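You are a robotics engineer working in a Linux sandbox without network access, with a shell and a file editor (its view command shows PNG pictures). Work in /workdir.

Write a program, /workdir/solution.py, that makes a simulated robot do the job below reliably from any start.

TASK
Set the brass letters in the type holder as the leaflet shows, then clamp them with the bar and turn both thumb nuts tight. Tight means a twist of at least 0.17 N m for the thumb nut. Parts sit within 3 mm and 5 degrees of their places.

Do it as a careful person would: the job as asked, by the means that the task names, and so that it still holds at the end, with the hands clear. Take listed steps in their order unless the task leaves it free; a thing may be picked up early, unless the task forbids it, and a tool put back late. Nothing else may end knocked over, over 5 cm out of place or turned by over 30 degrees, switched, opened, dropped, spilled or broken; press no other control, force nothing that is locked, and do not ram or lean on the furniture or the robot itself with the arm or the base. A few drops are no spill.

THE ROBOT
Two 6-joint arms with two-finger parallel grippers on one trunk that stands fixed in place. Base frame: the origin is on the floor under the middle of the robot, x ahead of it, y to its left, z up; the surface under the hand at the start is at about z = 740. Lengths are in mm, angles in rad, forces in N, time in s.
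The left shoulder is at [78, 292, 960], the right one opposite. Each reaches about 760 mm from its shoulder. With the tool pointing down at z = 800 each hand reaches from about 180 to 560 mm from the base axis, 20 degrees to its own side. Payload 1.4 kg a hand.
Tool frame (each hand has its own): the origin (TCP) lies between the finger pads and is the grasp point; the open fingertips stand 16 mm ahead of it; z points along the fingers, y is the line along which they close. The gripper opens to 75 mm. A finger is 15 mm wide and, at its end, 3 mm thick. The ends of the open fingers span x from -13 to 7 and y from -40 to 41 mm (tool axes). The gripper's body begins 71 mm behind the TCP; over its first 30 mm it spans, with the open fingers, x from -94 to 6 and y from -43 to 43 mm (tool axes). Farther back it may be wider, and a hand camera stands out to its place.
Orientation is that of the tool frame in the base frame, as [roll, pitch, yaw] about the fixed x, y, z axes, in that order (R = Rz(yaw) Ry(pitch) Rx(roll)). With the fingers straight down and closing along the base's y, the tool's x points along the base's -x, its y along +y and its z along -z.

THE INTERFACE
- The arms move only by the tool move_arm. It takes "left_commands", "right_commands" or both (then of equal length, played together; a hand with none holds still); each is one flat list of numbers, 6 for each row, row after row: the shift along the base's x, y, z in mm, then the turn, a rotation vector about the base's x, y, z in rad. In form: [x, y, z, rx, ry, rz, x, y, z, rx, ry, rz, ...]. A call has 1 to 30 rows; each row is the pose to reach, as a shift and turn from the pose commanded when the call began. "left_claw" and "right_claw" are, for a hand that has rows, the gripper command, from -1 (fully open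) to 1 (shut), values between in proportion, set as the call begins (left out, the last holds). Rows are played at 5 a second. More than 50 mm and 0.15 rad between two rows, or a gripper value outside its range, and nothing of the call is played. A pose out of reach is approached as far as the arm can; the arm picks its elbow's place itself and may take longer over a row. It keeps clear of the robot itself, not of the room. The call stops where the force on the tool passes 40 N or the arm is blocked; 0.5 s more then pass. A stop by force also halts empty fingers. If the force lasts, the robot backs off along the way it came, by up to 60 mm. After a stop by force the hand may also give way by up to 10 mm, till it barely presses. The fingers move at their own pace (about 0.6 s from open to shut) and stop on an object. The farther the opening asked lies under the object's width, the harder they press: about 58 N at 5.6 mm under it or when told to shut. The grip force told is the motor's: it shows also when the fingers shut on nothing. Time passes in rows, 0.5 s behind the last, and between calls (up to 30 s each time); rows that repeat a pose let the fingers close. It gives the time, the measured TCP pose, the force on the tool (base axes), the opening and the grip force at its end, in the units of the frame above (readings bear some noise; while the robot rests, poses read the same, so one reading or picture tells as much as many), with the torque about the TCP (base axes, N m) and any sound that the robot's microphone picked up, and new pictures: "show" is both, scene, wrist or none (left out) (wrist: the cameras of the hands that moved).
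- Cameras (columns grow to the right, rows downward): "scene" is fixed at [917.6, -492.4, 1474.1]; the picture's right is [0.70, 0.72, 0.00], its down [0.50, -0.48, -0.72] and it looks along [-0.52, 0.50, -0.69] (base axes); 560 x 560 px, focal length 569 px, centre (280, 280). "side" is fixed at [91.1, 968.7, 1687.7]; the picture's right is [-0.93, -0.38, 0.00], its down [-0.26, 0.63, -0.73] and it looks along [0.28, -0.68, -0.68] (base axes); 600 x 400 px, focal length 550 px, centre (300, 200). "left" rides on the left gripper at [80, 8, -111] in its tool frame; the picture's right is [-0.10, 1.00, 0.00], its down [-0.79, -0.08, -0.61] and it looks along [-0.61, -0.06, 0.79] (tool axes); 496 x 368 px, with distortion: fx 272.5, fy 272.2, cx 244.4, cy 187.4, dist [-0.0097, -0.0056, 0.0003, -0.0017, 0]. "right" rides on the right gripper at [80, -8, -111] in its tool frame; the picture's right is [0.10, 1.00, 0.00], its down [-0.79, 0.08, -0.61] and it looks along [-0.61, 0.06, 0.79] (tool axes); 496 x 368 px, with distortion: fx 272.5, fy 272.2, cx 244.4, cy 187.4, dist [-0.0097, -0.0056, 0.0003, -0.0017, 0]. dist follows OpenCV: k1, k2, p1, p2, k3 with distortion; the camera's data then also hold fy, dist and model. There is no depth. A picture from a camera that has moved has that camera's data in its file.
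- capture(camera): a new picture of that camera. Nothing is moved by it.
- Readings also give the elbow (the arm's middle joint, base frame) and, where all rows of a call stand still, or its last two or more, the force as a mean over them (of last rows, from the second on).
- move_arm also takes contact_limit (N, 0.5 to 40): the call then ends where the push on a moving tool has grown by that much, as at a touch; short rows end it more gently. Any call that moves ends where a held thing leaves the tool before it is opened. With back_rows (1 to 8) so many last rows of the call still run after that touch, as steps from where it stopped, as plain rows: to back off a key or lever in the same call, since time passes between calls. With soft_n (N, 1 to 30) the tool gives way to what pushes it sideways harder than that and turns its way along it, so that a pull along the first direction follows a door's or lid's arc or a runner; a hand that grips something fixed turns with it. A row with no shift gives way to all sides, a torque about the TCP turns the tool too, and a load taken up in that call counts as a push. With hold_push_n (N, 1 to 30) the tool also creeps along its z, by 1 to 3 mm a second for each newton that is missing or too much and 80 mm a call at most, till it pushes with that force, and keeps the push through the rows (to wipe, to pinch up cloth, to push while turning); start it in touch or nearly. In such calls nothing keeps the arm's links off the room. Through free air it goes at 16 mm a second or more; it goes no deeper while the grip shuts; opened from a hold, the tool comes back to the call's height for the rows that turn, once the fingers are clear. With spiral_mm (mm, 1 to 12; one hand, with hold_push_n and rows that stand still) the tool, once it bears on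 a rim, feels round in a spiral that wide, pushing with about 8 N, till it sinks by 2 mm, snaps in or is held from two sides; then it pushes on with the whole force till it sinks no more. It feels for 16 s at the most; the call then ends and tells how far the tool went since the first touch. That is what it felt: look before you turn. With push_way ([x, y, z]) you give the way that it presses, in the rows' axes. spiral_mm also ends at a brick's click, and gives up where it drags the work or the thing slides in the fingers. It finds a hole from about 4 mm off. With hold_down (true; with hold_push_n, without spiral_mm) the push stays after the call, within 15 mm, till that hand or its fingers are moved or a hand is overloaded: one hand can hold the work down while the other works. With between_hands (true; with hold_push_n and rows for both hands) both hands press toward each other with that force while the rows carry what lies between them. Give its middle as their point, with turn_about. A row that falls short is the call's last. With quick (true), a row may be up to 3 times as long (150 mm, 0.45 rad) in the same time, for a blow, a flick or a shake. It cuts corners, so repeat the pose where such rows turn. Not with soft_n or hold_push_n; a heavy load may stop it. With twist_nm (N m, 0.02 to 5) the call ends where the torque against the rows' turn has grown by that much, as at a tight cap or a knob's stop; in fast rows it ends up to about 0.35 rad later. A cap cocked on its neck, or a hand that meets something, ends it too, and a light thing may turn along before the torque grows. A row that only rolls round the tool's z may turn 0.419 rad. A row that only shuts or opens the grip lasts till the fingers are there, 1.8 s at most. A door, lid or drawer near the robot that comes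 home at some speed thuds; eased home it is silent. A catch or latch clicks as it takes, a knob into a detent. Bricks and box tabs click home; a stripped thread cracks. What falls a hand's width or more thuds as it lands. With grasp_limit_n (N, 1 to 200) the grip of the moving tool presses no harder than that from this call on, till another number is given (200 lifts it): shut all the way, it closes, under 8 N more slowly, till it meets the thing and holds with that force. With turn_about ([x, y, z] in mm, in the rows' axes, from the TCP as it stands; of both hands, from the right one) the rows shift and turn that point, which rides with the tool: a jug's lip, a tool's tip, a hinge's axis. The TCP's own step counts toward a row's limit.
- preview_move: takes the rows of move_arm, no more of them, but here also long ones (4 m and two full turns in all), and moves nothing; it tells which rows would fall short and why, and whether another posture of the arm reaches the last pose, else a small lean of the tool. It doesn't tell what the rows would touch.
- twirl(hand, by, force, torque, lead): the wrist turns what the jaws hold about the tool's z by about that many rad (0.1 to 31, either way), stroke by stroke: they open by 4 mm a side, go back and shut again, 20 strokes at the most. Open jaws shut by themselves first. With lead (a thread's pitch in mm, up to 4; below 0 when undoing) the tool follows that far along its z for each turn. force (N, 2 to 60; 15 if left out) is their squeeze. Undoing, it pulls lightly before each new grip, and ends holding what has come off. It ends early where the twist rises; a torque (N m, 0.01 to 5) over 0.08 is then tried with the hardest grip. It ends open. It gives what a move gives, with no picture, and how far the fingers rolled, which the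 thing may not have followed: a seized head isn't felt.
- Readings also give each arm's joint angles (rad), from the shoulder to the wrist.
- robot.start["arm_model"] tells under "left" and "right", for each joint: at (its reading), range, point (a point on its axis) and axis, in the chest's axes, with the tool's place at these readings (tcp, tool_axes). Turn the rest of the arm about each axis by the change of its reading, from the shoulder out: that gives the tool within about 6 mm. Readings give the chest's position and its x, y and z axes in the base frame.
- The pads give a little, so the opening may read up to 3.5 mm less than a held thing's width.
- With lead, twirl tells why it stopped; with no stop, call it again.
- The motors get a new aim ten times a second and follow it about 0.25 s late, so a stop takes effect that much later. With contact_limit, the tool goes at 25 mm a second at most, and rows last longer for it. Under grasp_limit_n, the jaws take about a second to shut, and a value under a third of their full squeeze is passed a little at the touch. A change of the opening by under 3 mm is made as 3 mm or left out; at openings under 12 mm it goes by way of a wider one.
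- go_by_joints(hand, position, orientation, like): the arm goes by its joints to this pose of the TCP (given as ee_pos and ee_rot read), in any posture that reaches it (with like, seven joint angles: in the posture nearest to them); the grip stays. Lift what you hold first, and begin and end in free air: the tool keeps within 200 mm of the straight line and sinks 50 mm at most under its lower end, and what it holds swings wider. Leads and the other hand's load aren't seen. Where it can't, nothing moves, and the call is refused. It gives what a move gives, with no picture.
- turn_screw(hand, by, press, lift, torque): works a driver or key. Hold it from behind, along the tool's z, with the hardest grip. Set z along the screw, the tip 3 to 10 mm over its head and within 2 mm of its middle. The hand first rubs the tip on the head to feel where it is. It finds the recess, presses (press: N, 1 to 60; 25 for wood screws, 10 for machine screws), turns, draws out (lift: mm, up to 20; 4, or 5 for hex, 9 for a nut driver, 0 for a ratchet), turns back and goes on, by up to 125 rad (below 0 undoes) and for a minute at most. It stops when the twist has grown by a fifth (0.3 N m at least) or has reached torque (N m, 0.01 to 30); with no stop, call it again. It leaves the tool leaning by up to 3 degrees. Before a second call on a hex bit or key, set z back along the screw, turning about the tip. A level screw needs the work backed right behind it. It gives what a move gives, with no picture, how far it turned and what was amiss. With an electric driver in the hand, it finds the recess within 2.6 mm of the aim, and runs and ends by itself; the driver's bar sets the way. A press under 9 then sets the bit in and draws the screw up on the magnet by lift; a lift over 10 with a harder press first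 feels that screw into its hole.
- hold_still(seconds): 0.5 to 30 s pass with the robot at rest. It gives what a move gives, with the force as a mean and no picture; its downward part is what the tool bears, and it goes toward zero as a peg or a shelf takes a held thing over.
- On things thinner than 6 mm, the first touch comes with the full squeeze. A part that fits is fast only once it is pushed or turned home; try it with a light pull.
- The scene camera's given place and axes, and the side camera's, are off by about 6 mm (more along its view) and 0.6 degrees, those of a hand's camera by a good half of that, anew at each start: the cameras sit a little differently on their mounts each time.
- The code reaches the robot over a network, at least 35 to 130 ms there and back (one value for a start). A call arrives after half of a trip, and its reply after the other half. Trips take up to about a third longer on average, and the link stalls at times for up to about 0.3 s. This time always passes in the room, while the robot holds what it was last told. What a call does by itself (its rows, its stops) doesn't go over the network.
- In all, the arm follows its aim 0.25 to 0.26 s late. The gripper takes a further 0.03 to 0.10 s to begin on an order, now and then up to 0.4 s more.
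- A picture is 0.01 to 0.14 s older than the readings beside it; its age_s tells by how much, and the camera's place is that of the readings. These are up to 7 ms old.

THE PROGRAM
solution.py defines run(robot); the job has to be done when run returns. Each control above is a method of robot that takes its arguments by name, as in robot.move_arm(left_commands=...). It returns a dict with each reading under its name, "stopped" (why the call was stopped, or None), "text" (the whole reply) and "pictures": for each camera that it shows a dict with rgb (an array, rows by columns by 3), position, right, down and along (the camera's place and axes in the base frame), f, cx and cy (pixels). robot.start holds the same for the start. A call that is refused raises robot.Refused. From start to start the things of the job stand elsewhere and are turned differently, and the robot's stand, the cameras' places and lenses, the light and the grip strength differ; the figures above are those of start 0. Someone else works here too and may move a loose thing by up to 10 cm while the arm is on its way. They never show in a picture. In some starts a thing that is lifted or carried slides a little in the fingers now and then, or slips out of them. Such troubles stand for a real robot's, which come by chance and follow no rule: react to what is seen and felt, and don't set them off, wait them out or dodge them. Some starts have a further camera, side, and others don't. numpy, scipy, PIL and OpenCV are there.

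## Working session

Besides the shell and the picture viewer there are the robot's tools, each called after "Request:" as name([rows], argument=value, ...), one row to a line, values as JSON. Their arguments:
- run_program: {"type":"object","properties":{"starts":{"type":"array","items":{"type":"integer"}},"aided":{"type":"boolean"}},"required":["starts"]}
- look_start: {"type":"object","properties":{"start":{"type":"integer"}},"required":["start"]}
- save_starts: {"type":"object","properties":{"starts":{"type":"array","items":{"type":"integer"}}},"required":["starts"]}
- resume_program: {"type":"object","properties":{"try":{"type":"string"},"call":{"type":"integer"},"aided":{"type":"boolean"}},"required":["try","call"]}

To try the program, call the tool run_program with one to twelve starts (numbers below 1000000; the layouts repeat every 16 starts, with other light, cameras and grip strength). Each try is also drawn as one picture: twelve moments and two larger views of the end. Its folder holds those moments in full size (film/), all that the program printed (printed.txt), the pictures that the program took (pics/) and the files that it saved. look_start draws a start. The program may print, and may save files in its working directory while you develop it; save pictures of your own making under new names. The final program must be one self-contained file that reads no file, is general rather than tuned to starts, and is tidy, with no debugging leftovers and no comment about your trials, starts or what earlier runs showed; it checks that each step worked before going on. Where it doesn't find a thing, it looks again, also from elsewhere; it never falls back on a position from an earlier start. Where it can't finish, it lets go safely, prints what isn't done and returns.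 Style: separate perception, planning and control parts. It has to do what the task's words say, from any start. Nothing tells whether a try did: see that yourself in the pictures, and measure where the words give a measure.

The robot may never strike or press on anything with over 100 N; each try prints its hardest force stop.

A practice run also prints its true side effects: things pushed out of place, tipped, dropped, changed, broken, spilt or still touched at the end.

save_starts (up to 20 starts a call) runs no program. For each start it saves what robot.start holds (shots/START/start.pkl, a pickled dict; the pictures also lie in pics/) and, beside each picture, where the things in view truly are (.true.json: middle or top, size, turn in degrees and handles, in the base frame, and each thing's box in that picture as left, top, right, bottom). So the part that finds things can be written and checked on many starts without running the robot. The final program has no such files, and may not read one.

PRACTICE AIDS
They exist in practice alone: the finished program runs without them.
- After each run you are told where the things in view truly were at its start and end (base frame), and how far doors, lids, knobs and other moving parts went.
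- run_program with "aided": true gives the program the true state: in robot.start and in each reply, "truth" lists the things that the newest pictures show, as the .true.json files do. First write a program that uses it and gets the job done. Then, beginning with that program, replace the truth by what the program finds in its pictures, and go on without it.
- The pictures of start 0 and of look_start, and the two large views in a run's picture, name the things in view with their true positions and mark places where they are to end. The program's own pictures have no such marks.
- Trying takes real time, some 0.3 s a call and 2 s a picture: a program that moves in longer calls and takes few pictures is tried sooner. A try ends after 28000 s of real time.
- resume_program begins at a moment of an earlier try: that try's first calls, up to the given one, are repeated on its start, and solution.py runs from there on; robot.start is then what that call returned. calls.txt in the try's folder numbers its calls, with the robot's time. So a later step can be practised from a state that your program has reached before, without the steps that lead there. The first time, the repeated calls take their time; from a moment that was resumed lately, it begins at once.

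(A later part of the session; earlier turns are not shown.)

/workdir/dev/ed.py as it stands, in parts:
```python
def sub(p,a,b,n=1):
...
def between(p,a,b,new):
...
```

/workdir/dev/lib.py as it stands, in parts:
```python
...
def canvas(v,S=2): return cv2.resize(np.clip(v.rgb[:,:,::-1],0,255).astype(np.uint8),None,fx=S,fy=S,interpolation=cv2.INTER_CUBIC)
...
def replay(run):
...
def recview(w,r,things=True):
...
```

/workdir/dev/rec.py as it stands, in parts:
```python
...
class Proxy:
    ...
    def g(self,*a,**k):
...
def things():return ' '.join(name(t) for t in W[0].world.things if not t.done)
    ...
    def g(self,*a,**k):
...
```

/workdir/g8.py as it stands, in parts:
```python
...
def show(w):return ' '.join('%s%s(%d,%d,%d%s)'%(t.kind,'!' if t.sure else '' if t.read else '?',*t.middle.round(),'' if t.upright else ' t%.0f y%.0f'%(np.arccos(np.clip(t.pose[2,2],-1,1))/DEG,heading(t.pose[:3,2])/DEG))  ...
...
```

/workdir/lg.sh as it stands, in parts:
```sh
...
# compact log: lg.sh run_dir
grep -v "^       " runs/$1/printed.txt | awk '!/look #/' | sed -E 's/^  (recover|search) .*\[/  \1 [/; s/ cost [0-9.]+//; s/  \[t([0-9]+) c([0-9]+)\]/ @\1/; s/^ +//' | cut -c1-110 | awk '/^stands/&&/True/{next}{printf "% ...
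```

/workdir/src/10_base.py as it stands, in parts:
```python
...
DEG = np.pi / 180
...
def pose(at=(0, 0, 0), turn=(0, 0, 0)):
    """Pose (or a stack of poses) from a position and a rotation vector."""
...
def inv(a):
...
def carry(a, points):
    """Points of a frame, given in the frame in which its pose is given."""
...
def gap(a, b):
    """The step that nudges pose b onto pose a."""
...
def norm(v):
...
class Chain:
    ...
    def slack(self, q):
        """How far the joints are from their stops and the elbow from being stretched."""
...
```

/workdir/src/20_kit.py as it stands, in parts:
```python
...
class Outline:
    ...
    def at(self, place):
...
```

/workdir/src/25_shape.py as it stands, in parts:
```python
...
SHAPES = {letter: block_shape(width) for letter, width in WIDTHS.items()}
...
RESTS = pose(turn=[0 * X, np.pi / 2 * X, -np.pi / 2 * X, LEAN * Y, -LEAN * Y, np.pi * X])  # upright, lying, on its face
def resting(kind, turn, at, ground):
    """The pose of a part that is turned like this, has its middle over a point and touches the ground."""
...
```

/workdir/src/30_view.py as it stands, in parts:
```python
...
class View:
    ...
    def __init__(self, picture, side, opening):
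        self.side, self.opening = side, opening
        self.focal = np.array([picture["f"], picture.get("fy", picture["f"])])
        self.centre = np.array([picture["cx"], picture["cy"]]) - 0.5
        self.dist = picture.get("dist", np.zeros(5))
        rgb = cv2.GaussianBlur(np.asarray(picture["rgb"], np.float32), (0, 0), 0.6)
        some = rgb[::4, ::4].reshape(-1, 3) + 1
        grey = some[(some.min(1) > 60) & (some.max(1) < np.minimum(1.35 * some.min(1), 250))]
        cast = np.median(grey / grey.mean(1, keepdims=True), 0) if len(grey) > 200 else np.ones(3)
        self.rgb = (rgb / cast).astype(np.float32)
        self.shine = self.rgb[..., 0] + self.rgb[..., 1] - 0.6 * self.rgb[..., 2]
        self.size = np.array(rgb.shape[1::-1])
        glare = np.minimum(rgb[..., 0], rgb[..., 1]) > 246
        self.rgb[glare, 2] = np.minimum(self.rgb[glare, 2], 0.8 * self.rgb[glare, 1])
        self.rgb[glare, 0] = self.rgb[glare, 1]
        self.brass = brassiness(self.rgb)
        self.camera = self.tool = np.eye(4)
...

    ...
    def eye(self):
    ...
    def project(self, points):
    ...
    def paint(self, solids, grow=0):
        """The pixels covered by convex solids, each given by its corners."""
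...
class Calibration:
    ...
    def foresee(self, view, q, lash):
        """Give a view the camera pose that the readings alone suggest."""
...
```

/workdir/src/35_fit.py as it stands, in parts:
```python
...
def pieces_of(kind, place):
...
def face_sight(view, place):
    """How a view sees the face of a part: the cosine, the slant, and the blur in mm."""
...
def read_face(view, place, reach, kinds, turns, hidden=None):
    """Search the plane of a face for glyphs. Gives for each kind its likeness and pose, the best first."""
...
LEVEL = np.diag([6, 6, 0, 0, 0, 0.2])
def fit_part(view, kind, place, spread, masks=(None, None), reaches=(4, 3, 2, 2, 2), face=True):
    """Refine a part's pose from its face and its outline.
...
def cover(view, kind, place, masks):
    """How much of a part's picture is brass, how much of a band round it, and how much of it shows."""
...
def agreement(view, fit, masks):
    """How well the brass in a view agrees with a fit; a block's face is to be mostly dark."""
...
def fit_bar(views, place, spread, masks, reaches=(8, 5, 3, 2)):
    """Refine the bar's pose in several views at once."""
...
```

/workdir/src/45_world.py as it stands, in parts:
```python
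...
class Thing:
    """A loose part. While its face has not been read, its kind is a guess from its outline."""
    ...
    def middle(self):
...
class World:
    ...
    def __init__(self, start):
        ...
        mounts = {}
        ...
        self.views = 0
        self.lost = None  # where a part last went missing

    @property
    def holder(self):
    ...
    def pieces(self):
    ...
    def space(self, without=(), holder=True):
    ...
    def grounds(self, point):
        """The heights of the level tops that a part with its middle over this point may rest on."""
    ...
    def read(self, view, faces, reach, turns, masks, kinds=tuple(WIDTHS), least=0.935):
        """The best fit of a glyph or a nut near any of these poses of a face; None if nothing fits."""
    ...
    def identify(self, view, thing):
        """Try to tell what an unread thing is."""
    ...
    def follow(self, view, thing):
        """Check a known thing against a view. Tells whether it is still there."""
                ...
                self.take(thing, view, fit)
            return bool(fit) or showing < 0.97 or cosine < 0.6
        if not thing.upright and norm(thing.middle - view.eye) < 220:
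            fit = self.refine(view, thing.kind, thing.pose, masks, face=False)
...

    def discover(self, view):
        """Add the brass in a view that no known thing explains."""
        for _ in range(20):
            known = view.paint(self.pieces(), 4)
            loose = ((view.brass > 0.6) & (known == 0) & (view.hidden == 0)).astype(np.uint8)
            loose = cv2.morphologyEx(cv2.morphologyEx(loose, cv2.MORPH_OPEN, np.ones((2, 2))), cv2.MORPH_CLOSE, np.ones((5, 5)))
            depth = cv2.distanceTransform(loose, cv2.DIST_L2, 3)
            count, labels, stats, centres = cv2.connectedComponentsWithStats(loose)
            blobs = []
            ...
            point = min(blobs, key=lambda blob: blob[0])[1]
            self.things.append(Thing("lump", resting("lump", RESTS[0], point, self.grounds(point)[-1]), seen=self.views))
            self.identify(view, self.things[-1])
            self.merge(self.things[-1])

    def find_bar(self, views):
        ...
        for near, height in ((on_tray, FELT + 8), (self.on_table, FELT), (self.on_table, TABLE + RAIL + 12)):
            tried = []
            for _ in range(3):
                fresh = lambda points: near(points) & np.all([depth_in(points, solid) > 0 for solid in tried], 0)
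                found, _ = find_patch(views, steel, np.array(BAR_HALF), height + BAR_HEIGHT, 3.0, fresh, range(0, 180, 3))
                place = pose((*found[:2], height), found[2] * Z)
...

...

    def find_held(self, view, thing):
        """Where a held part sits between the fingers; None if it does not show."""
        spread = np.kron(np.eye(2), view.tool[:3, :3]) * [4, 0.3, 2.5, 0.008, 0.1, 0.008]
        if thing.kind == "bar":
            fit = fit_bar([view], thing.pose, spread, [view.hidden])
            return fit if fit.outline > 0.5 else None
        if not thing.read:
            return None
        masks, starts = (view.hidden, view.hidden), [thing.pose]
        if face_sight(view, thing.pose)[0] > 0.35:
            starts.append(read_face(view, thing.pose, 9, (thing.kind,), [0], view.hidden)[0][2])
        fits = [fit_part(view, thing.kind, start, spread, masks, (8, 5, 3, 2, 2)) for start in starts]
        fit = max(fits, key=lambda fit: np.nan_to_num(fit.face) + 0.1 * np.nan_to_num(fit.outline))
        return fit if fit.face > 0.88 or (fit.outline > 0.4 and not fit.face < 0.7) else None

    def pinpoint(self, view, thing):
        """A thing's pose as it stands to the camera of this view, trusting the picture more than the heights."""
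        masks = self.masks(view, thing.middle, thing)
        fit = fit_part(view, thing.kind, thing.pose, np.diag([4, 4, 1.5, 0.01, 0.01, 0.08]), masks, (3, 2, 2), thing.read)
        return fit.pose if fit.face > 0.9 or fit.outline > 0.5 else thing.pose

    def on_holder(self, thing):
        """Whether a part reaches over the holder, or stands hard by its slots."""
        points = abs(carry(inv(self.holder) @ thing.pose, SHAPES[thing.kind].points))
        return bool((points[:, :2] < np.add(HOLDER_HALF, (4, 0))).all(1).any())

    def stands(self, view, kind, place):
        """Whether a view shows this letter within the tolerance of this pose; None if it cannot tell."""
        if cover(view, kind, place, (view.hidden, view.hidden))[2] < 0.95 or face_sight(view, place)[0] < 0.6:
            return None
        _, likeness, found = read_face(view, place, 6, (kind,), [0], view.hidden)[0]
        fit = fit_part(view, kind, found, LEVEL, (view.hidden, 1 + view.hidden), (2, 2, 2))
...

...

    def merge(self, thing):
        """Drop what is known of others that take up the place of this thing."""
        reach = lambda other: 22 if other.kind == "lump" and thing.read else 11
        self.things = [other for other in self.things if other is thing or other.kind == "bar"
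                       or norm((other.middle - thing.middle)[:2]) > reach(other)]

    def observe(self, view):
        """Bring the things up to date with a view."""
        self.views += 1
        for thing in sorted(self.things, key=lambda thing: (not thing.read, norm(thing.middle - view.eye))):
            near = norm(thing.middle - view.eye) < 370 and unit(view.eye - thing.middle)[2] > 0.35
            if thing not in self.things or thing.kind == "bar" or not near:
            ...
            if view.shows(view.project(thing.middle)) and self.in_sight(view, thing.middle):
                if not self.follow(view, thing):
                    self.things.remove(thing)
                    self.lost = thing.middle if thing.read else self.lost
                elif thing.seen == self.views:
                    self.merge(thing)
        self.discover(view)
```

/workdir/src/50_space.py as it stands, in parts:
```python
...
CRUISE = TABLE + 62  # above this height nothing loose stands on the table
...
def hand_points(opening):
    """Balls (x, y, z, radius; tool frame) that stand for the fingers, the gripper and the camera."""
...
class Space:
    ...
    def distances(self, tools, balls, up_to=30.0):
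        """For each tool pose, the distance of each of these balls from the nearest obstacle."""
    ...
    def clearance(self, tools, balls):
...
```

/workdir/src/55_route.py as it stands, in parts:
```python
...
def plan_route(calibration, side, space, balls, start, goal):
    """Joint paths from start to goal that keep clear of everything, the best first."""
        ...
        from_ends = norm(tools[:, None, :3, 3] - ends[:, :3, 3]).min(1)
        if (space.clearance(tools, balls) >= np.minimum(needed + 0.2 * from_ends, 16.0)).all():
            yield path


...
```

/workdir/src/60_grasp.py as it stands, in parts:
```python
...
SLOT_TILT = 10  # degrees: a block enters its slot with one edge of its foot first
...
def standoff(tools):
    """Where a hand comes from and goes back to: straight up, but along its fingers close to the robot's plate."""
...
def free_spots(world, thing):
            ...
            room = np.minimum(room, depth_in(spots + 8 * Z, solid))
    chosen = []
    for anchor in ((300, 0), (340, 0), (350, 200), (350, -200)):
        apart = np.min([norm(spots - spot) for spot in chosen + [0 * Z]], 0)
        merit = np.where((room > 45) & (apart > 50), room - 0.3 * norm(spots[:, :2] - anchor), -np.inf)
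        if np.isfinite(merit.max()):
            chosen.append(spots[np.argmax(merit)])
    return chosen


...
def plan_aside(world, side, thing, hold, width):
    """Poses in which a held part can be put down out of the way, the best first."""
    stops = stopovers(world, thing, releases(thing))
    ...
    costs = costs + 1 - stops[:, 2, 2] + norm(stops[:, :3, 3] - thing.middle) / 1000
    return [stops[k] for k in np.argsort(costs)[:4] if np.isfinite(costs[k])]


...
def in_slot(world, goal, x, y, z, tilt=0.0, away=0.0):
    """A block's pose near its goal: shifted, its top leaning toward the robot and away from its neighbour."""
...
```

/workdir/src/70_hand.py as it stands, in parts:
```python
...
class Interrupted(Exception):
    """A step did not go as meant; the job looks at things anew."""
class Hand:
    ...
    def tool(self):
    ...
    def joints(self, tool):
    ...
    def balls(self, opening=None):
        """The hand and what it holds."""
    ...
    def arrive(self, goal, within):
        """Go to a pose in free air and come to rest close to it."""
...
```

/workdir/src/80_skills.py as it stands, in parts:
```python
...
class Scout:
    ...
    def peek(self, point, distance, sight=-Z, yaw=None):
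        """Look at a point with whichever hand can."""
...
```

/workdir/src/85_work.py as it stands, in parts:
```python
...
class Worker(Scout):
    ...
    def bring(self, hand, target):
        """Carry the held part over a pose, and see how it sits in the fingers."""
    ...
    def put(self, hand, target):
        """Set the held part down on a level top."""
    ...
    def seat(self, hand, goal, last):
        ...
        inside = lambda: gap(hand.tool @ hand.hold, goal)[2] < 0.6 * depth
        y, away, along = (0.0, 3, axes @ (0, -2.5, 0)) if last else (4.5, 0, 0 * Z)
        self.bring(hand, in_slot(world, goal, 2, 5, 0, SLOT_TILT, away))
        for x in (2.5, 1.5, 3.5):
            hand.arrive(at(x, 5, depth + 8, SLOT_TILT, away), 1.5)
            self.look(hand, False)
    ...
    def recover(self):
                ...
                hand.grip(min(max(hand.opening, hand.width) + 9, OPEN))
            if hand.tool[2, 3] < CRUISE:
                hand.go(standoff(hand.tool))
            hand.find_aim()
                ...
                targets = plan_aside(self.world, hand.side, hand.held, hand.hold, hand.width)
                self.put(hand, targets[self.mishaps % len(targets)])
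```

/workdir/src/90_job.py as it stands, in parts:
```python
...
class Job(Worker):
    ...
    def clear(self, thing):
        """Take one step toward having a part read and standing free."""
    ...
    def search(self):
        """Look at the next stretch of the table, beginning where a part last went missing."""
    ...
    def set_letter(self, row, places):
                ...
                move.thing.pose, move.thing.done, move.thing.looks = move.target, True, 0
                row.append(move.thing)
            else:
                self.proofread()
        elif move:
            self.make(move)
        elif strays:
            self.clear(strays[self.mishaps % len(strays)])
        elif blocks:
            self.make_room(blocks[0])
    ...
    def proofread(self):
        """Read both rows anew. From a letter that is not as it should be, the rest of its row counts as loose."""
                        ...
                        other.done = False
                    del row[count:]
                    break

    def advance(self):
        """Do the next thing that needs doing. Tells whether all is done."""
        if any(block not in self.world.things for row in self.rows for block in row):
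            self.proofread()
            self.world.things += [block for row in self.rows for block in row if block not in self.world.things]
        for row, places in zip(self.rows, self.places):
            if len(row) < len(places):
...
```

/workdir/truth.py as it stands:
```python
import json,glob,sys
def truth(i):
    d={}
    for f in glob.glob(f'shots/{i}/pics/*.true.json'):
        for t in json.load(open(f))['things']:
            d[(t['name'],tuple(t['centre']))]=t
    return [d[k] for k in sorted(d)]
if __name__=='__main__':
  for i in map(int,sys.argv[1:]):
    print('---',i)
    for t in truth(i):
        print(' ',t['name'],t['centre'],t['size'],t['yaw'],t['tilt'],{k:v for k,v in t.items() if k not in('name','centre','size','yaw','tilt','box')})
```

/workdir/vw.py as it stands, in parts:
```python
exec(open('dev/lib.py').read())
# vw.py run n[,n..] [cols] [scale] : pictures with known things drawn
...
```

View /tmp/a.png

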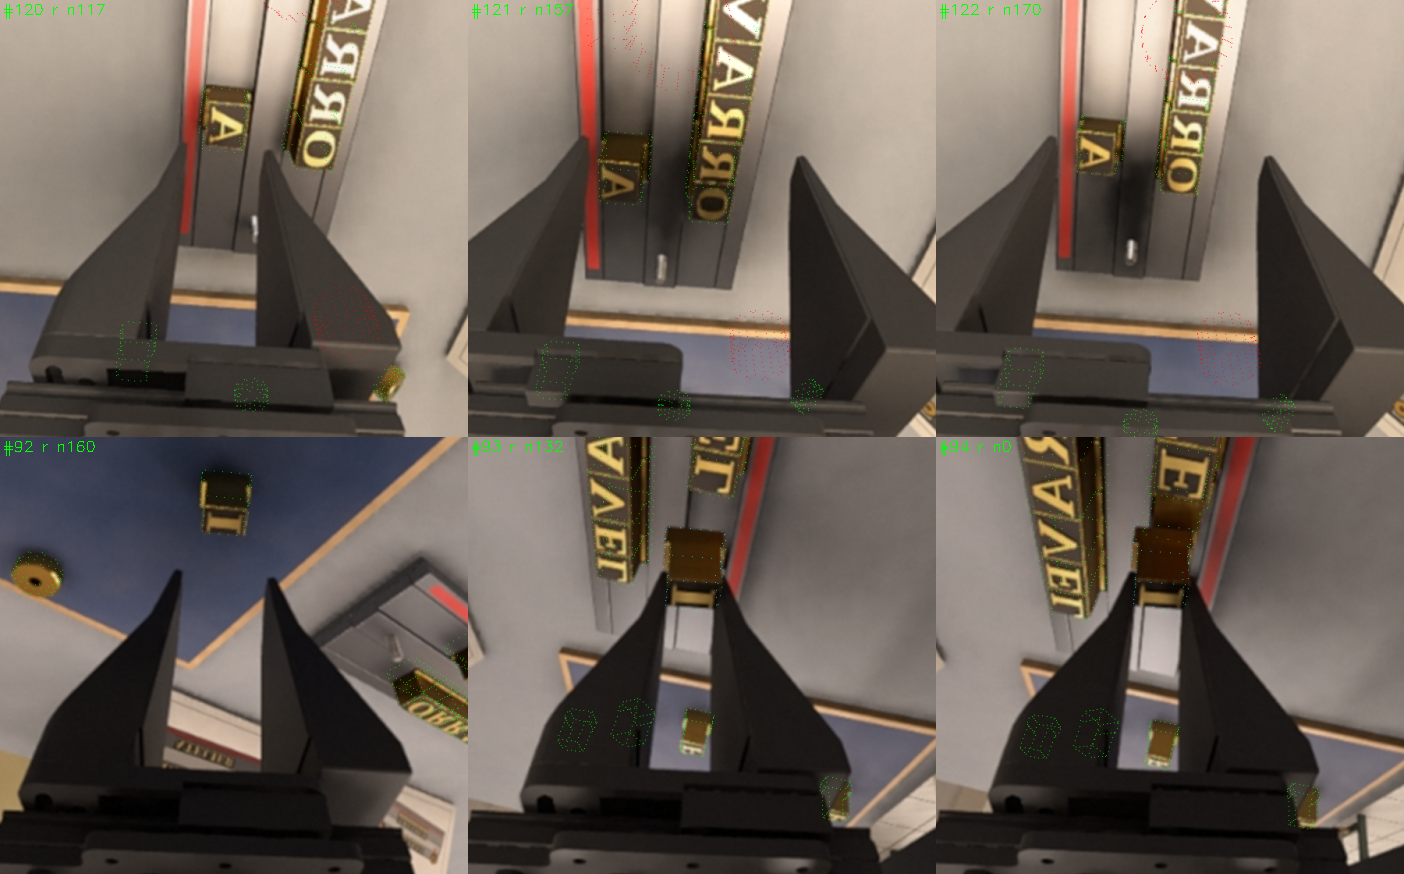

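```bash
cd /workdir && cat > h1.py <<'E'
exec(open('dev/lib.py').read())
import re
for run in ['018_start2','018_start3']:
    R,w=replay('runs/'+run);L=open('runs/'+run+'/printed.txt').read().split('\n');A=w.holder[:3,:3]
    for i,l in enumerate(L):
        if l.startswith('  seat'):
            j=i+1;ns=[];last=None
            while j<len(L) and (L[j].startswith('       ') or 'held' in L[j]):
                if 'look' in L[j]:ns.append(int(re.search(r'#(\d+)',L[j]).group(1)));info=L[j][L[j].find('] f')+1:]
                elif 'press' in L[j]:last=L[j]
                j+=1
            if not last or len(ns)!=2:continue
            e=np.array(re.findall(r'\[([^\]]*)\]',last)[0].split(),float)
            h0=R[ns[0]]['held'][1];r=R[ns[1]];v=recview(w,r);v.hidden=0*v.hidden;w.calibration.foresee(v,r['q'],r['lash']);v.camera,v.tool=r['camera'],r['tool']
            f=w.find_held(v,Thing(r['held'][0],v.tool@r['held'][1],True))
            if not f:print('unseen');continue
            d=gap(f.pose,v.tool@h0)
            print(run[-1],l[7],'cos %.2f'%face_sight(v,f.pose)[0],'refit',d[:3]@A,'%.1f'%(d[3:]@A/DEG)[0],'final',e,'without',e-d[:3]@A,info)
R,w=replay('runs/018_start2')
for n,r in enumerate(R[:122]):
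    l=[carry(p,SHAPES[k].middle).round() for k,p,rd,dn,g in r['things'] if k=='lump']
    if l and n>100:print(n,l,r['n'])
E
OMP_NUM_THREADS=1 python h1.py
```

```text
2 O cos 0.93 refit [-0.62  3.88  3.08] 5.5 final [1.8 1.6 1.4] without [ 2.42 -2.28 -1.68]  f0.97 o0.04
2 R cos 0.45 refit [-0.06 -0.66  0.21] 0.2 final [ 1.1 -3.8 -2.2] without [ 1.16 -3.14 -2.41]  f0.97 o0.48
2 R cos 0.09 refit [-0.13  2.05  1.03] -0.7 final [ 0.9 -0.2  0.1] without [ 1.03 -2.25 -0.93]  fnan o0.58
2 A cos 0.27 refit [-0.07  1.86 -0.54] 0.0 final [ 1.4 -0.7 -0.6] without [ 1.47 -2.56 -0.06]  f0.86 o0.50
2 V cos 0.22 refit [-0.51  1.44  0.53] 2.0 final [-0.1 -2.1 -0.8] without [ 0.41 -3.54 -1.33]  f0.87 o0.65
2 E cos 0.27 refit [-0.42  4.15  0.82] -0.7 final [ 1.2  0.9 -1.1] without [ 1.62 -3.25 -1.92]  f0.78 o0.44
2 L cos 0.92 refit [-0.41 -0.43  1.75] -0.3 final [ 1.3 -2.3 -0.8] without [ 1.71 -1.87 -2.55]  f0.99 o0.83
2 A cos 0.91 refit [-0.05 -0.34 -0.35] 0.0 final [-2.  -2.9 -3.4] without [-1.95 -2.56 -3.05]  f0.94 o0.78
2 T cos 0.64 refit [-0.62 -1.3   1.99] 3.2 final [-1.6 -4.1 -0.3] without [-0.98 -2.8  -2.29]  f0.93 o0.56
2 E cos 0.40 refit [-0.09  0.98  0.36] 0.3 final [-1.8 -2.2 -0.8] without [-1.71 -3.18 -1.16]  f0.96 o0.68
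2 L cos 0.33 refit [ 0.3   1.56 -0.71] 4.4 final [-2.9 -3.7 -1.3] without [-3.2  -5.26 -0.59]  f0.94 o0.45
2 O cos 0.93 refit [-0.38  4.3   2.07] 5.8 final [ 2.2 -0.1  1.5] without [ 2.58 -4.4  -0.57]  f0.97 o0.26
2 R cos 0.43 refit [ 0.84 -0.04 -2.88] 1.3 final [ 1.9 -0.7  0.4] without [ 1.06 -0.66  3.28]  f0.98 o0.04
unseen
unseen
2 V cos 0.98 refit [ 0.55  1.66 -1.9 ] 3.7 final [ 0.1  0.6 -5.5] without [-0.45 -1.06 -3.6 ]  f0.98 o0.47
2 E cos 0.98 refit [ 0.13  0.94 -0.01] 3.3 final [ 0.5  0.1 -1.6] without [ 0.37 -0.84 -1.59]  f0.99 o0.64
2 L cos 0.19 refit [ 0.01  0.04 -1.09] -0.7 final [ 1.2 -1.1 -0.6] without [ 1.19 -1.14  0.49]  fnan o0.66
2 A cos 0.90 refit [-0.2   0.37  0.05] 0.2 final [-1.5 -3.6 -3. ] without [-1.3  -3.97 -3.05]  f0.94 o0.85
2 T cos 0.20 refit [ 0.9   0.07 -3.62] 3.2 final [-3.  -3.8 -0.9] without [-3.9  -3.87  2.72]  f0.92 o0.64
2 E cos 0.60 refit [-0.01 -0.2   0.21] 1.6 final [-2.  -3.2 -1.9] without [-1.99 -3.   -2.11]  f0.95 o0.49
2 L cos 0.33 refit [ 0.36  0.16 -1.63] 4.0 final [-1.8 -2.2 -1.2] without [-2.16 -2.36  0.43]  f0.96 o0.43
2 I cos 0.28 refit [ 0.38  0.31 -1.99] 7.7 final [-2.4 -3.3 -2.2] without [-2.78 -3.61 -0.21]  f0.96 o0.25
2 E cos 0.56 refit [-0.15 -0.9  -0.64] -0.4 final [-2.5 -4.1 -2.3] without [-2.35 -3.2  -1.66]  f0.96 o0.84
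2 R cos 0.47 refit [ 0.08 -0.75  0.59] 1.5 final [-1.8 -3.8 -2.3] without [-1.88 -3.05 -2.89]  f0.94 o0.59
2 O cos 0.94 refit [ 0.24  2.67 -1.4 ] 3.6 final [ 2.  -2.1 -1.4] without [ 1.76 -4.77  0.  ]  f0.97 o0.25
2 R cos 0.45 refit [-0.11 -1.64  0.39] 1.1 final [ 2.1 -3.8 -1.5] without [ 2.21 -2.16 -1.89]  f0.94 o0.63
3 O cos 0.60 refit [ 0.22 -0.9  -1.38] -1.4 final [-0.2 -3.9 -0.7] without [-0.42 -3.    0.68]  f0.82 o0.84
3 R cos 0.85 refit [ 0.02 -0.74 -0.19] -0.2 final [ 0.8 -2.3 -2.6] without [ 0.78 -1.56 -2.41]  f0.95 o0.46
3 R cos 0.86 refit [-0.12  0.52  0.09] 1.7 final [ 0.9 -0.7 -2.4] without [ 1.02 -1.22 -2.49]  f0.94 o0.52
3 A cos 0.69 refit [ 0.02 -0.65 -0.61] -0.1 final [ 0.5 -4.6 -1.4] without [ 0.48 -3.95 -0.79]  f0.88 o0.93
3 V cos 0.77 refit [ 0.29  2.83 -2.53] 2.1 final [ 0.4  2.3 -3.9] without [ 0.11 -0.53 -1.37]  f0.96 o0.39
3 E cos 0.55 refit [-0.21  0.96  1.07] -0.6 final [ 0.6 -3.1 -0.8] without [ 0.81 -4.06 -1.87]  f0.81 o0.84
3 L cos 0.55 refit [-0.02 -0.14 -0.11] -0.1 final [ 1.2 -3.  -1. ] without [ 1.22 -2.86 -0.89]  f0.95 o0.76
3 A cos 0.83 refit [ 0.17  1.   -1.74] -0.7 final [-2.2 -0.4 -3.1] without [-2.37 -1.4  -1.36]  f0.89 o0.82
3 T cos 0.84 refit [ 0.21 -0.11 -1.55] -1.2 final [-2.2 -0.6 -3. ] without [-2.41 -0.49 -1.45]  f0.95 o0.44
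3 E cos 0.57 refit [ 0.46 -0.48 -2.37] 0.1 final [-3.2 -3.1 -0.2] without [-3.66 -2.62  2.17]  f0.84 o0.85
3 L cos 0.89 refit [0.08 0.76 0.27] 1.5 final [-3.1 -3.4 -1.4] without [-3.18 -4.16 -1.67]  f0.94 o0.86
101 [array([ 588., -177.,  753.])] 220
102 [array([ 588., -177.,  753.])] 216
103 [array([ 588., -177.,  753.]), array([490., 173., 753.]), array([455., 172., 753.])] 41
104 [array([ 588., -177.,  753.]), array([490., 173., 753.]), array([455., 172., 753.])] 234
105 [array([ 588., -177.,  753.]), array([490., 173., 753.]), array([455., 172., 753.])] 167
106 [array([ 588., -177.,  753.]), array([490., 173., 753.]), array([455., 172., 753.])] 223
107 [array([ 588., -177.,  753.]), array([490., 173., 753.]), array([455., 172., 753.])] 249
108 [array([ 588., -177.,  753.]), array([490., 173., 753.]), array([455., 172., 753.])] 50
109 [array([ 588., -177.,  753.]), array([490., 173., 753.]), array([455., 172., 753.])] 140
110 [array([ 588., -177.,  753.]), array([490., 173., 753.])] 126
111 [array([ 588., -177.,  753.]), array([490., 173., 753.])] 193
112 [array([ 588., -177.,  753.]), array([490., 173., 753.])] 75
113 [array([ 601., -190.,  753.]), array([490., 173., 753.])] 67
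114 [array([ 601., -190.,  753.]), array([490., 173., 753.])] 49
115 [array([ 601., -190.,  753.]), array([490., 173., 753.])] 50
116 [array([ 601., -190.,  753.]), array([490., 173., 753.])] 64
117 [array([ 601., -190.,  753.]), array([490., 173., 753.])] 127
118 [array([ 601., -190.,  753.]), array([490., 173., 753.])] 122
119 [array([ 601., -190.,  753.]), array([490., 173., 753.]), array([532.,   9., 769.])] 60
120 [array([ 601., -190.,  753.]), array([490., 173., 753.]), array([532.,   9., 769.])] 117
121 [array([ 601., -190.,  753.]), array([490., 173., 753.]), array([532.,   9., 769.])] 157
```

```bash
cd /workdir && cat > h2.py <<'E'
exec(open('dev/lib.py').read())
R,w=replay('runs/018_start2');ims=[]
first=min(n for n,r in enumerate(R) if any(k=='lump' and norm(carry(p,SHAPES[k].middle)[:2]-(588,-177))<5 for k,p,*_ in r['things']))
for n,p in ((118,(532,9,758)),(102,(470,173,758)),(first-1,(588,-177,758))):
    v=recview(w,R[n]);im=canvas(v,1);raw=cv2.imdecode(R[n]['png'],1)[:,:,::-1].copy()
    im[v.brass>0.6]=(0,255,0);c=v.project(np.array(p,float));cv2.circle(im,tuple(c.astype(int)),22,(0,0,255));ims.append(np.vstack([raw,im]))
cv2.imwrite('/tmp/a.png',np.hstack(ims))
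E
OMP_NUM_THREADS=1 python h2.py
```

```text
(no output)
```

View /tmp/a.png

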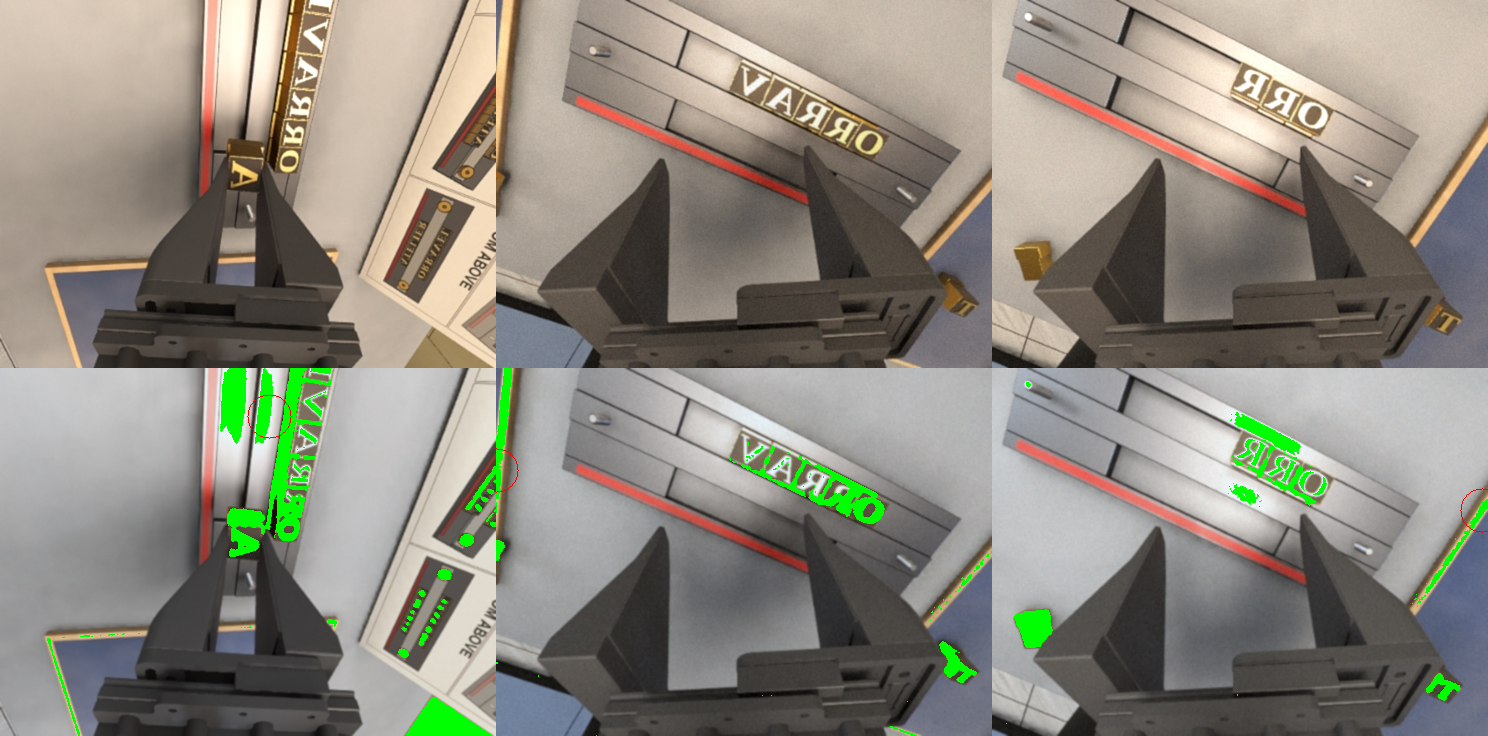

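```bash
cd /workdir && cat > h3.py <<'E'
exec(open('dev/lib.py').read())
R,w=replay('runs/018_start3');r=R[-1];v=recview(w,r);cal=w.calibration;side=r['side']
th=Thing(r['held'][0],v.tool@r['held'][1],True);hold=r['held'][1]
print(side,v.tool[:3,3],v.tool[:3,2],r['q'])
T=plan_aside(w,side,th,hold,18)
pts=carry(hold,SHAPES[th.kind].points[::5]);balls=np.vstack([hand_points(18),np.c_[pts,0*pts[:,0]]]);sp=w.space()
for t in T:
    tool=standoff(t@inv(hold));g=cal.joints(side,tool);print(t[:3,3],g,w.chains[side].slack(g),sp.clearance(np.array([v.tool,tool]),balls),len(list(plan_route(cal,side,sp,balls,r['q'],g))))
    d=sp.distances(tool,balls);print(balls[np.argmin(d)],tool[:3,3],tool[:3,2])
E
OMP_NUM_THREADS=1 python h3.py; grep -m3 -A3 "finds no way" runs/018_start3/printed.txt | cut -c1-200
```

```text
right [354.05   8.37 799.96] [ 0.17  0.17 -0.97] [ 0.9   0.64  1.69  0.5  -0.02 -0.66]
[255.   0. 740.] [ 1.02  0.45  1.88  0.58 -0.09 -0.2 ] 0.952524102362045 [ 4.62 30.  ] 5
[  6. -10.  15.   1.] [254.5   -0.89 823.02] [ 0.06  0.16 -0.99]
[255.   0. 740.] [ 1.03  0.45  1.88  0.6  -0.14 -0.53] 0.9311092784207987 [ 4.62 30.  ] 5
[  6. -10.  15.   1.] [254.84  -1.01 823.02] [ 0.    0.17 -0.99]
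[255.   0. 740.] [ 1.04  0.45  1.88  0.64 -0.18 -0.87] 0.8923537443938885 [ 4.62 30.  ] 5
[  6. -10.  15.   1.] [255.19  -1.   823.02] [-0.06  0.16 -0.99]
[255.  60. 740.] [ 1.1   0.63  1.59  0.69 -0.07 -0.12] 0.8461694101343205 [ 4.62 30.  ] 10
[  6. -10.  15.   1.] [254.5   59.11 823.02] [ 0.06  0.16 -0.99]
Trying again: the right arm finds no way there.
  recover F!(350,210,763) R!(401,217,763) E!(453,249,763) P!(220,276,763) bar(338,-380,759) nut!(458,-313,753) nut!(250,-299,753)  [t875 c497]
     look #98 r t876 n113 jump [-0.1  0.3  0.1] held [0.1 0.  0.1 0.1 0.5 0.1] f0.94 o0.13
  put [255.   0. 740.] tilt 0  [t876 c499]
Trying again: the right arm finds no way there.
  recover F!(350,210,763) R!(401,217,763) E!(453,249,763) P!(220,276,763) bar(338,-380,759) nut!(458,-313,753) nut!(250,-299,753)  [t876 c499]
     look #99 r t878 n116 jump [ 0.1 -0.2 -0. ] held [ 0.4  0.  -0.4  0.1  0.3  0.1] f0.94 o0.18
  put [255.   0. 740.] tilt 0  [t878 c501]
Trying again: the right arm finds no way there.
  recover F!(350,210,763) R!(401,217,763) E!(453,249,763) P!(220,276,763) bar(338,-380,759) nut!(458,-313,753) nut!(250,-299,753)  [t878 c501]
     look #100 r t880 n111 jump [-0.1  0.1 -0.1] held [ 0.3 -0.  -0.5  0.  -0.1  0.1] f0.95 o0.19
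  put [255.   0. 740.] tilt 0  [t880 c503]
```

```bash
cd /workdir && sed -i 's/r=R\[-1\]/r=R[99]/' h3.py && OMP_NUM_THREADS=1 python h3.py; tail -4 runs/018_start3/printed.txt | cut -c1-200
```

```text
right [359.56   5.48 806.54] [ 0.05  0.28 -0.96] [ 0.82  0.63  1.67  0.55 -0.21 -0.71]
[255.   0. 740.] [ 0.98  0.34  2.04  0.44 -0.25 -0.57] 1.015421869397822 [ 5.31 30.  ] 0
[  6. -10.  15.   1.] [255.19  -5.52 826.74] [-0.01  0.33 -0.95]
[255.   0. 740.] [ 0.99  0.32  2.07  0.37 -0.14 -0.22] 0.9817327046252133 [ 5.31 30.  ] 0
[  6. -10.  15.   1.] [253.29  -5.25 826.74] [ 0.1   0.31 -0.95]
[255.   0. 740.] [ 0.96  0.37  1.98  0.54 -0.33 -0.93] 0.9909138833123938 [ 5.31 30.  ] 0
[  6. -10.  15.   1.] [257.07  -5.12 826.74] [-0.12  0.3  -0.95]
[255.   0. 740.] [ 0.96  0.42  1.91  0.68 -0.38 -1.3 ] 0.7579341311789272 [ 5.31 30.  ] 0
[  6. -10.  15.   1.] [258.69  -4.11 826.74] [-0.22  0.24 -0.95]
       press   [ 0.4  7.9 12.7] [ 0.4 -2.6  0. ] F[ 0.4 -0.4  4.6]
       go      [ 1.9  5.7 20.4] [-0.  -2.6 -0.2] F[ 0.8  1.1 -0.3]
Trying again: the I does not go into its slot.
END t1063 call 657 mishaps 58 rows ['ORRAVEL', 'ATEL'] F!(350,210,763) R!(401,217,763) E!(453,249,763) P!(220,276,763) bar(338,-380,759) nut!(458,-313,753) nut!(250,-299,753)
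```

```bash
cd /workdir && cat > /tmp/e.py <<'E'
import sys;sys.path.insert(0,'dev')
from ed import sub,between
V='src/30_view.py';W='src/45_world.py';R='src/55_route.py';G='src/60_grasp.py';K='src/85_work.py';J='src/90_job.py'
sub(V,'''        glare = np.minimum(rgb[..., 0], rgb[..., 1]) > 246
''','''        glare = self.glare = np.minimum(rgb[..., 0], rgb[..., 1]) > 246
''')
sub(W,'''        self.lost = None  # where a part last went missing
''','''        self.lost = None  # where a part last went missing
        self.doubt = False  # a part that was set may have been upset since
''')
sub(W,'''            return bool(fit) or showing < 0.97 or cosine < 0.6
''','''            if not fit and thing.sure:  # the hand's shadow may lie across the face
                fit = fit_part(view, thing.kind, thing.pose, LEVEL, masks, (3, 2, 2), False)
                if agreement(view, fit, masks) > 0.5 and norm(gap(fit.pose, thing.pose)[:3]) < 3:
                    return True
                fit = None
            return bool(fit) or showing < 0.97 or cosine < 0.6
''')
sub(W,'''            loose = ((view.brass > 0.6) & (known == 0) & (view.hidden == 0)).astype(np.uint8)
''','''            loose = ((view.brass > 0.6) & ~view.glare & (known == 0) & (view.hidden == 0)).astype(np.uint8)
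''')
sub(W,'''            depth = cv2.distanceTransform(loose, cv2.DIST_L2, 3)
''','''            depth = cv2.distanceTransform(np.pad(loose, 1), cv2.DIST_L2, 3)[1:-1, 1:-1]
''')
sub(W,'''        for _ in range(20):
            known = view.paint(self.pieces(), 4)
''','''        tried = []
        for _ in range(20):
            known = view.paint(self.pieces() + tried, 4)
''')
sub(W,'''            self.things.append(Thing("lump", resting("lump", RESTS[0], point, self.grounds(point)[-1]), seen=self.views))
            self.identify(view, self.things[-1])
            self.merge(self.things[-1])
''','''            thing = Thing("lump", resting("lump", RESTS[0], point, self.grounds(point)[-1]), seen=self.views)
            tried += pieces_of(thing.kind, thing.pose)
            self.things.append(thing)
            self.identify(view, thing)
            self.merge(thing)
            if thing in self.things:
                tried.pop()
''')
between(W,'    def find_held(self','    def pinpoint(','''    def find_held(self, view, thing):
        """Where a held part sits between the fingers; None if it does not show.

        The picture tells little along the line of sight, so the grasp is trusted unless the part has clearly slid.
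        """
        axes, masks = np.kron(np.eye(2), view.tool[:3, :3]), (view.hidden, view.hidden)
        snug = axes * [0.8, 0.3, 0.8, 0.006, 0.015, 0.006]
        slid = np.c_[axes * [1.5, 0.3, 1.5, 0.006, 0.08, 0.006], axes[:, [0, 2]] @ axes[2, [0, 2]] * 4]
        if thing.kind == "bar":
            fit = fit_bar([view], thing.pose, axes * [3, 0.3, 1, 0.006, 0.03, 0.006], [view.hidden])
            return fit if fit.outline > 0.5 else None
        if not thing.read:
            return None
        shows = lambda fit: fit.face > 0.88 or (fit.outline > 0.4 and not fit.face < 0.7)
        fit = fit_part(view, thing.kind, thing.pose, snug, masks, (5, 3, 2, 2))
        if shows(fit) and norm(gap(fit.pose, thing.pose)[:3]) < 2.5:
            return fit
        starts = [thing.pose]
        if face_sight(view, thing.pose)[0] > 0.35:
            starts.append(read_face(view, thing.pose, 9, (thing.kind,), [0], view.hidden)[0][2])
        fits = [fit_part(view, thing.kind, start, slid, masks, (8, 5, 3, 2, 2)) for start in starts]
        fit = max(fits, key=lambda fit: np.nan_to_num(fit.face) + 0.1 * np.nan_to_num(fit.outline))
        return fit if shows(fit) else None

''')
sub(W,'''        """Whether a view shows this letter within the tolerance of this pose; None if it cannot tell."""
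        if cover(view, kind, place, (view.hidden, view.hidden))[2] < 0.95 or face_sight(view, place)[0] < 0.6:
            return None
''','''        """Whether a view shows this letter within the tolerance of this pose."""
        if face_sight(view, place)[0] < 0.35:
            return False
''')
between(W,'    def merge(self','    def observe(','''    def merge(self, thing):
        """Of things that take up the same place, keep one that is set, or else this one."""
        clashes = lambda a, b: b.kind != "bar" and norm(a.middle - b.middle) < (23 if "lump" in (a.kind, b.kind) else 13)
        if any(other.done and clashes(thing, other) for other in self.things):
            self.things.remove(thing)
        else:
            reach = lambda other: 22 if other.kind == "lump" and thing.read else 11
            self.things = [other for other in self.things if other is thing or other.done or other.kind == "bar"
                           or norm((other.middle - thing.middle)[:2]) > reach(other)]

''')
sub(W,'''                if not self.follow(view, thing):
                    self.things.remove(thing)
                    self.lost = thing.middle if thing.read else self.lost
                elif thing.seen == self.views:
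''','''                there = self.follow(view, thing)
                if thing.done:
                    self.doubt |= not there
                elif not there:
                    self.things.remove(thing)
                    self.lost = thing.middle if thing.read else self.lost
                elif thing.seen == self.views:
''')
sub(R,'np.minimum(needed + 0.2 * from_ends, 16.0)','np.minimum(needed + 0.25 * np.maximum(from_ends - 15, 0), 16.0)')
sub(G,'''    return [stops[k] for k in np.argsort(costs)[:4] if np.isfinite(costs[k])]
''','''    chosen = []
    for k in np.argsort(costs):
        if np.isfinite(costs[k]) and all(norm((stops[k] - other)[:2, 3]) > 35 for other in chosen):
            chosen.append(stops[k])
    return chosen
''')
sub(G,'"""Poses in which a held part can be put down out of the way, the best first."""','"""For each free spot a pose in which a held part can be put down there, the best first."""')
sub(K,'''(4.5, 0, 0 * Z)
        self.bring(hand, in_slot(world, goal, 2, 5, 0, SLOT_TILT, away))
''','''(8.5, 0, 0 * Z)
        self.bring(hand, in_slot(world, goal, 2, 10, 0, SLOT_TILT, away))
        world.doubt = True
''')
sub(K,'hand.arrive(at(x, 5, depth + 8, SLOT_TILT, away), 1.5)','hand.arrive(at(x, 10, depth + 8, SLOT_TILT, away), 1.5)')
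sub(K,'''            if hand.tool[2, 3] < CRUISE:
''','''            if self.world.space().clearance(hand.tool, hand.balls()) < 14 and hand.tool[2, 3] < CRUISE + 40:
''')
sub(K,'''                self.put(hand, targets[self.mishaps % len(targets)])
''','''                if not targets:
                    raise Interrupted(f"there is no place to put the {hand.held.kind} down")
                self.put(hand, targets[self.mishaps % len(targets)])
''')
sub(J,'''                row.append(move.thing)
            else:
                self.proofread()
''','''                row.append(move.thing)
                self.world.doubt = False
''')
sub(J,'''            self.clear(strays[self.mishaps % len(strays)])
''','''            self.clear(max(strays, key=lambda thing: thing.middle[1] + 3 * thing.middle[2] - 8 * thing.looks))
''')
sub(J,'''                    del row[count:]
                    break
''','''                    del row[count:]
                    self.peek(block.middle, 170)
                    break
        self.world.doubt = False
''')
between(J,'        if any(block not in self.world.things','        for row, places in zip','''        if self.world.doubt:
            self.proofread()
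''')
E
python /tmp/e.py && cat dev/ed.py && cat > h4.py <<'E'
exec(open('dev/lib.py').read())
R,w=replay('runs/018_start2')
for n in (43,47):
    v=recview(w,R[n]);t=[t for t in w.things if t.kind=='O'][0];t.sure=True;t.grain=.7;m=w.masks(v,t.middle,t)
    f=fit_part(v,'O',t.pose,LEVEL,m,(3,2,2),False);g=fit_part(v,'O',t.pose,LEVEL,m,(3,2,2));print(n,w.follow(v,t),f.outline,agreement(v,f,m),gap(f.pose,t.pose),g.face)
E
OMP_NUM_THREADS=1 python h4.py; OMP_NUM_THREADS=1 python h1.py | head -38
```

```text
def sub(p,a,b,n=1):
    p='/workdir/'+p;s=open(p).read()
    if s.count(a)<1 or (n and s.count(a)!=n):print('FAILED sub',p,repr(a[:70]),s.count(a));return
    open(p,'w').write(s.replace(a,b))
def between(p,a,b,new):
    p='/workdir/'+p;s=open(p).read()
    try:i=s.index(a);j=s.index(b,i+1) if b else len(s)
    except ValueError:print('FAILED between',p,a,b);return
    open(p,'w').write(s[:i]+new+s[j:])
43 True 0.4540362702515777 0.500139742996777 [ 0.22  0.93  0.    0.   -0.    0.04] 0.7780579483555266
47 False 0.41101823649006153 0.47875957525328083 [-0.37  0.84  0.   -0.    0.   -0.02] 0.7526941734120137
2 O cos 0.94 refit [-0.5   3.02  2.47] 4.4 final [1.8 1.6 1.4] without [ 2.3  -1.42 -1.07]  f0.97 o0.04
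2 R cos 0.45 refit [-0.03 -0.48  0.12] 0.1 final [ 1.1 -3.8 -2.2] without [ 1.13 -3.32 -2.32]  f0.97 o0.48
2 R cos 0.08 refit [-0.06  1.32  0.54] 0.2 final [ 0.9 -0.2  0.1] without [ 0.96 -1.52 -0.44]  fnan o0.58
2 A cos 0.27 refit [-0.03  0.84 -0.73] -0.3 final [ 1.4 -0.7 -0.6] without [ 1.43 -1.54  0.13]  f0.86 o0.50
2 V cos 0.25 refit [-0.36  0.33  0.38] 0.2 final [-0.1 -2.1 -0.8] without [ 0.26 -2.43 -1.18]  f0.87 o0.65
2 E cos 0.26 refit [-0.16  0.43  0.23] -0.4 final [ 1.2  0.9 -1.1] without [ 1.36  0.47 -1.33]  f0.78 o0.44
2 L cos 0.92 refit [-0.4  -0.43  1.8 ] -0.3 final [ 1.3 -2.3 -0.8] without [ 1.7  -1.87 -2.6 ]  f0.99 o0.83
2 A cos 0.91 refit [-0.02 -0.38 -0.4 ] -0.0 final [-2.  -2.9 -3.4] without [-1.98 -2.52 -3.  ]  f0.94 o0.78
2 T cos 0.64 refit [-0.52 -0.96  1.72] 3.1 final [-1.6 -4.1 -0.3] without [-1.08 -3.14 -2.02]  f0.93 o0.56
2 E cos 0.40 refit [-0.08  0.58  0.22] 0.1 final [-1.8 -2.2 -0.8] without [-1.72 -2.78 -1.02]  f0.96 o0.68
2 L cos 0.34 refit [ 0.25  0.97 -0.75] 3.9 final [-2.9 -3.7 -1.3] without [-3.15 -4.67 -0.55]  f0.94 o0.45
2 O cos 0.93 refit [-0.29  3.64  1.54] 4.9 final [ 2.2 -0.1  1.5] without [ 2.49 -3.74 -0.04]  f0.97 o0.26
2 R cos 0.42 refit [ 0.74 -1.33 -2.4 ] 1.0 final [ 1.9 -0.7  0.4] without [1.16 0.63 2.8 ]  f0.98 o0.04
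unseen
unseen
2 V cos 0.97 refit [ 0.38 -0.54 -1.08] 0.1 final [ 0.1  0.6 -5.5] without [-0.28  1.14 -4.42]  f0.98 o0.47
2 E cos 0.98 refit [ 0.03 -0.53  0.59] 0.9 final [ 0.5  0.1 -1.6] without [ 0.47  0.63 -2.19]  f0.99 o0.64
2 L cos 0.19 refit [ 0.01  0.36 -1.  ] -0.3 final [ 1.2 -1.1 -0.6] without [ 1.19 -1.46  0.4 ]  fnan o0.66
2 A cos 0.91 refit [-0.17  0.36  0.06] 0.2 final [-1.5 -3.6 -3. ] without [-1.33 -3.96 -3.06]  f0.94 o0.85
2 T cos 0.24 refit [ 0.88 -0.08 -3.17] 0.5 final [-3.  -3.8 -0.9] without [-3.88 -3.72  2.27]  f0.92 o0.64
2 E cos 0.60 refit [-0.04 -0.61  0.36] 1.3 final [-2.  -3.2 -1.9] without [-1.96 -2.59 -2.26]  f0.95 o0.49
2 L cos 0.33 refit [ 0.33  0.1  -1.51] 4.1 final [-1.8 -2.2 -1.2] without [-2.13 -2.3   0.31]  f0.96 o0.43
2 I cos 0.37 refit [ 0.39 -0.67 -1.37] 2.2 final [-2.4 -3.3 -2.2] without [-2.79 -2.63 -0.83]  f0.96 o0.25
2 E cos 0.56 refit [-0.13 -0.77 -0.57] -0.5 final [-2.5 -4.1 -2.3] without [-2.37 -3.33 -1.73]  f0.96 o0.84
2 R cos 0.47 refit [ 0.05 -0.55  0.51] 1.7 final [-1.8 -3.8 -2.3] without [-1.85 -3.25 -2.81]  f0.94 o0.59
2 O cos 0.95 refit [ 0.19  2.42 -1.15] 3.2 final [ 2.  -2.1 -1.4] without [ 1.81 -4.52 -0.25]  f0.97 o0.25
2 R cos 0.45 refit [-0.1  -1.36  0.26] 1.0 final [ 2.1 -3.8 -1.5] without [ 2.2  -2.44 -1.76]  f0.94 o0.63
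3 O cos 0.59 refit [ 0.27 -1.24 -1.71] -1.2 final [-0.2 -3.9 -0.7] without [-0.47 -2.66  1.01]  f0.82 o0.84
3 R cos 0.85 refit [-0.04 -1.13  0.27] -0.3 final [ 0.8 -2.3 -2.6] without [ 0.84 -1.17 -2.87]  f0.95 o0.46
3 R cos 0.85 refit [-0.24 -0.36  0.98] 1.1 final [ 0.9 -0.7 -2.4] without [ 1.14 -0.34 -3.38]  f0.94 o0.52
3 A cos 0.69 refit [-0.04 -0.25 -0.25] -0.1 final [ 0.5 -4.6 -1.4] without [ 0.54 -4.35 -1.15]  f0.88 o0.93
3 V cos 0.75 refit [ 0.04  0.24 -0.69] 0.6 final [ 0.4  2.3 -3.9] without [ 0.36  2.06 -3.21]  f0.96 o0.39
3 E cos 0.55 refit [-0.1   0.21  0.43] -0.2 final [ 0.6 -3.1 -0.8] without [ 0.7  -3.31 -1.23]  f0.81 o0.84
3 L cos 0.55 refit [ 0.   -0.11 -0.15] -0.0 final [ 1.2 -3.  -1. ] without [ 1.2  -2.89 -0.85]  f0.95 o0.76
3 A cos 0.83 refit [ 0.15  0.97 -1.71] -0.7 final [-2.2 -0.4 -3.1] without [-2.35 -1.37 -1.39]  f0.89 o0.82
3 T cos 0.84 refit [ 0.23  0.08 -1.88] -1.3 final [-2.2 -0.6 -3. ] without [-2.43 -0.68 -1.12]  f0.95 o0.44
3 E cos 0.57 refit [ 0.37  0.38 -1.79] 0.0 final [-3.2 -3.1 -0.2] without [-3.57 -3.48  1.59]  f0.84 o0.85
3 L cos 0.89 refit [0.09 0.69 0.24] 1.4 final [-3.1 -3.4 -1.4] without [-3.19 -4.09 -1.64]  f0.94 o0.86
```

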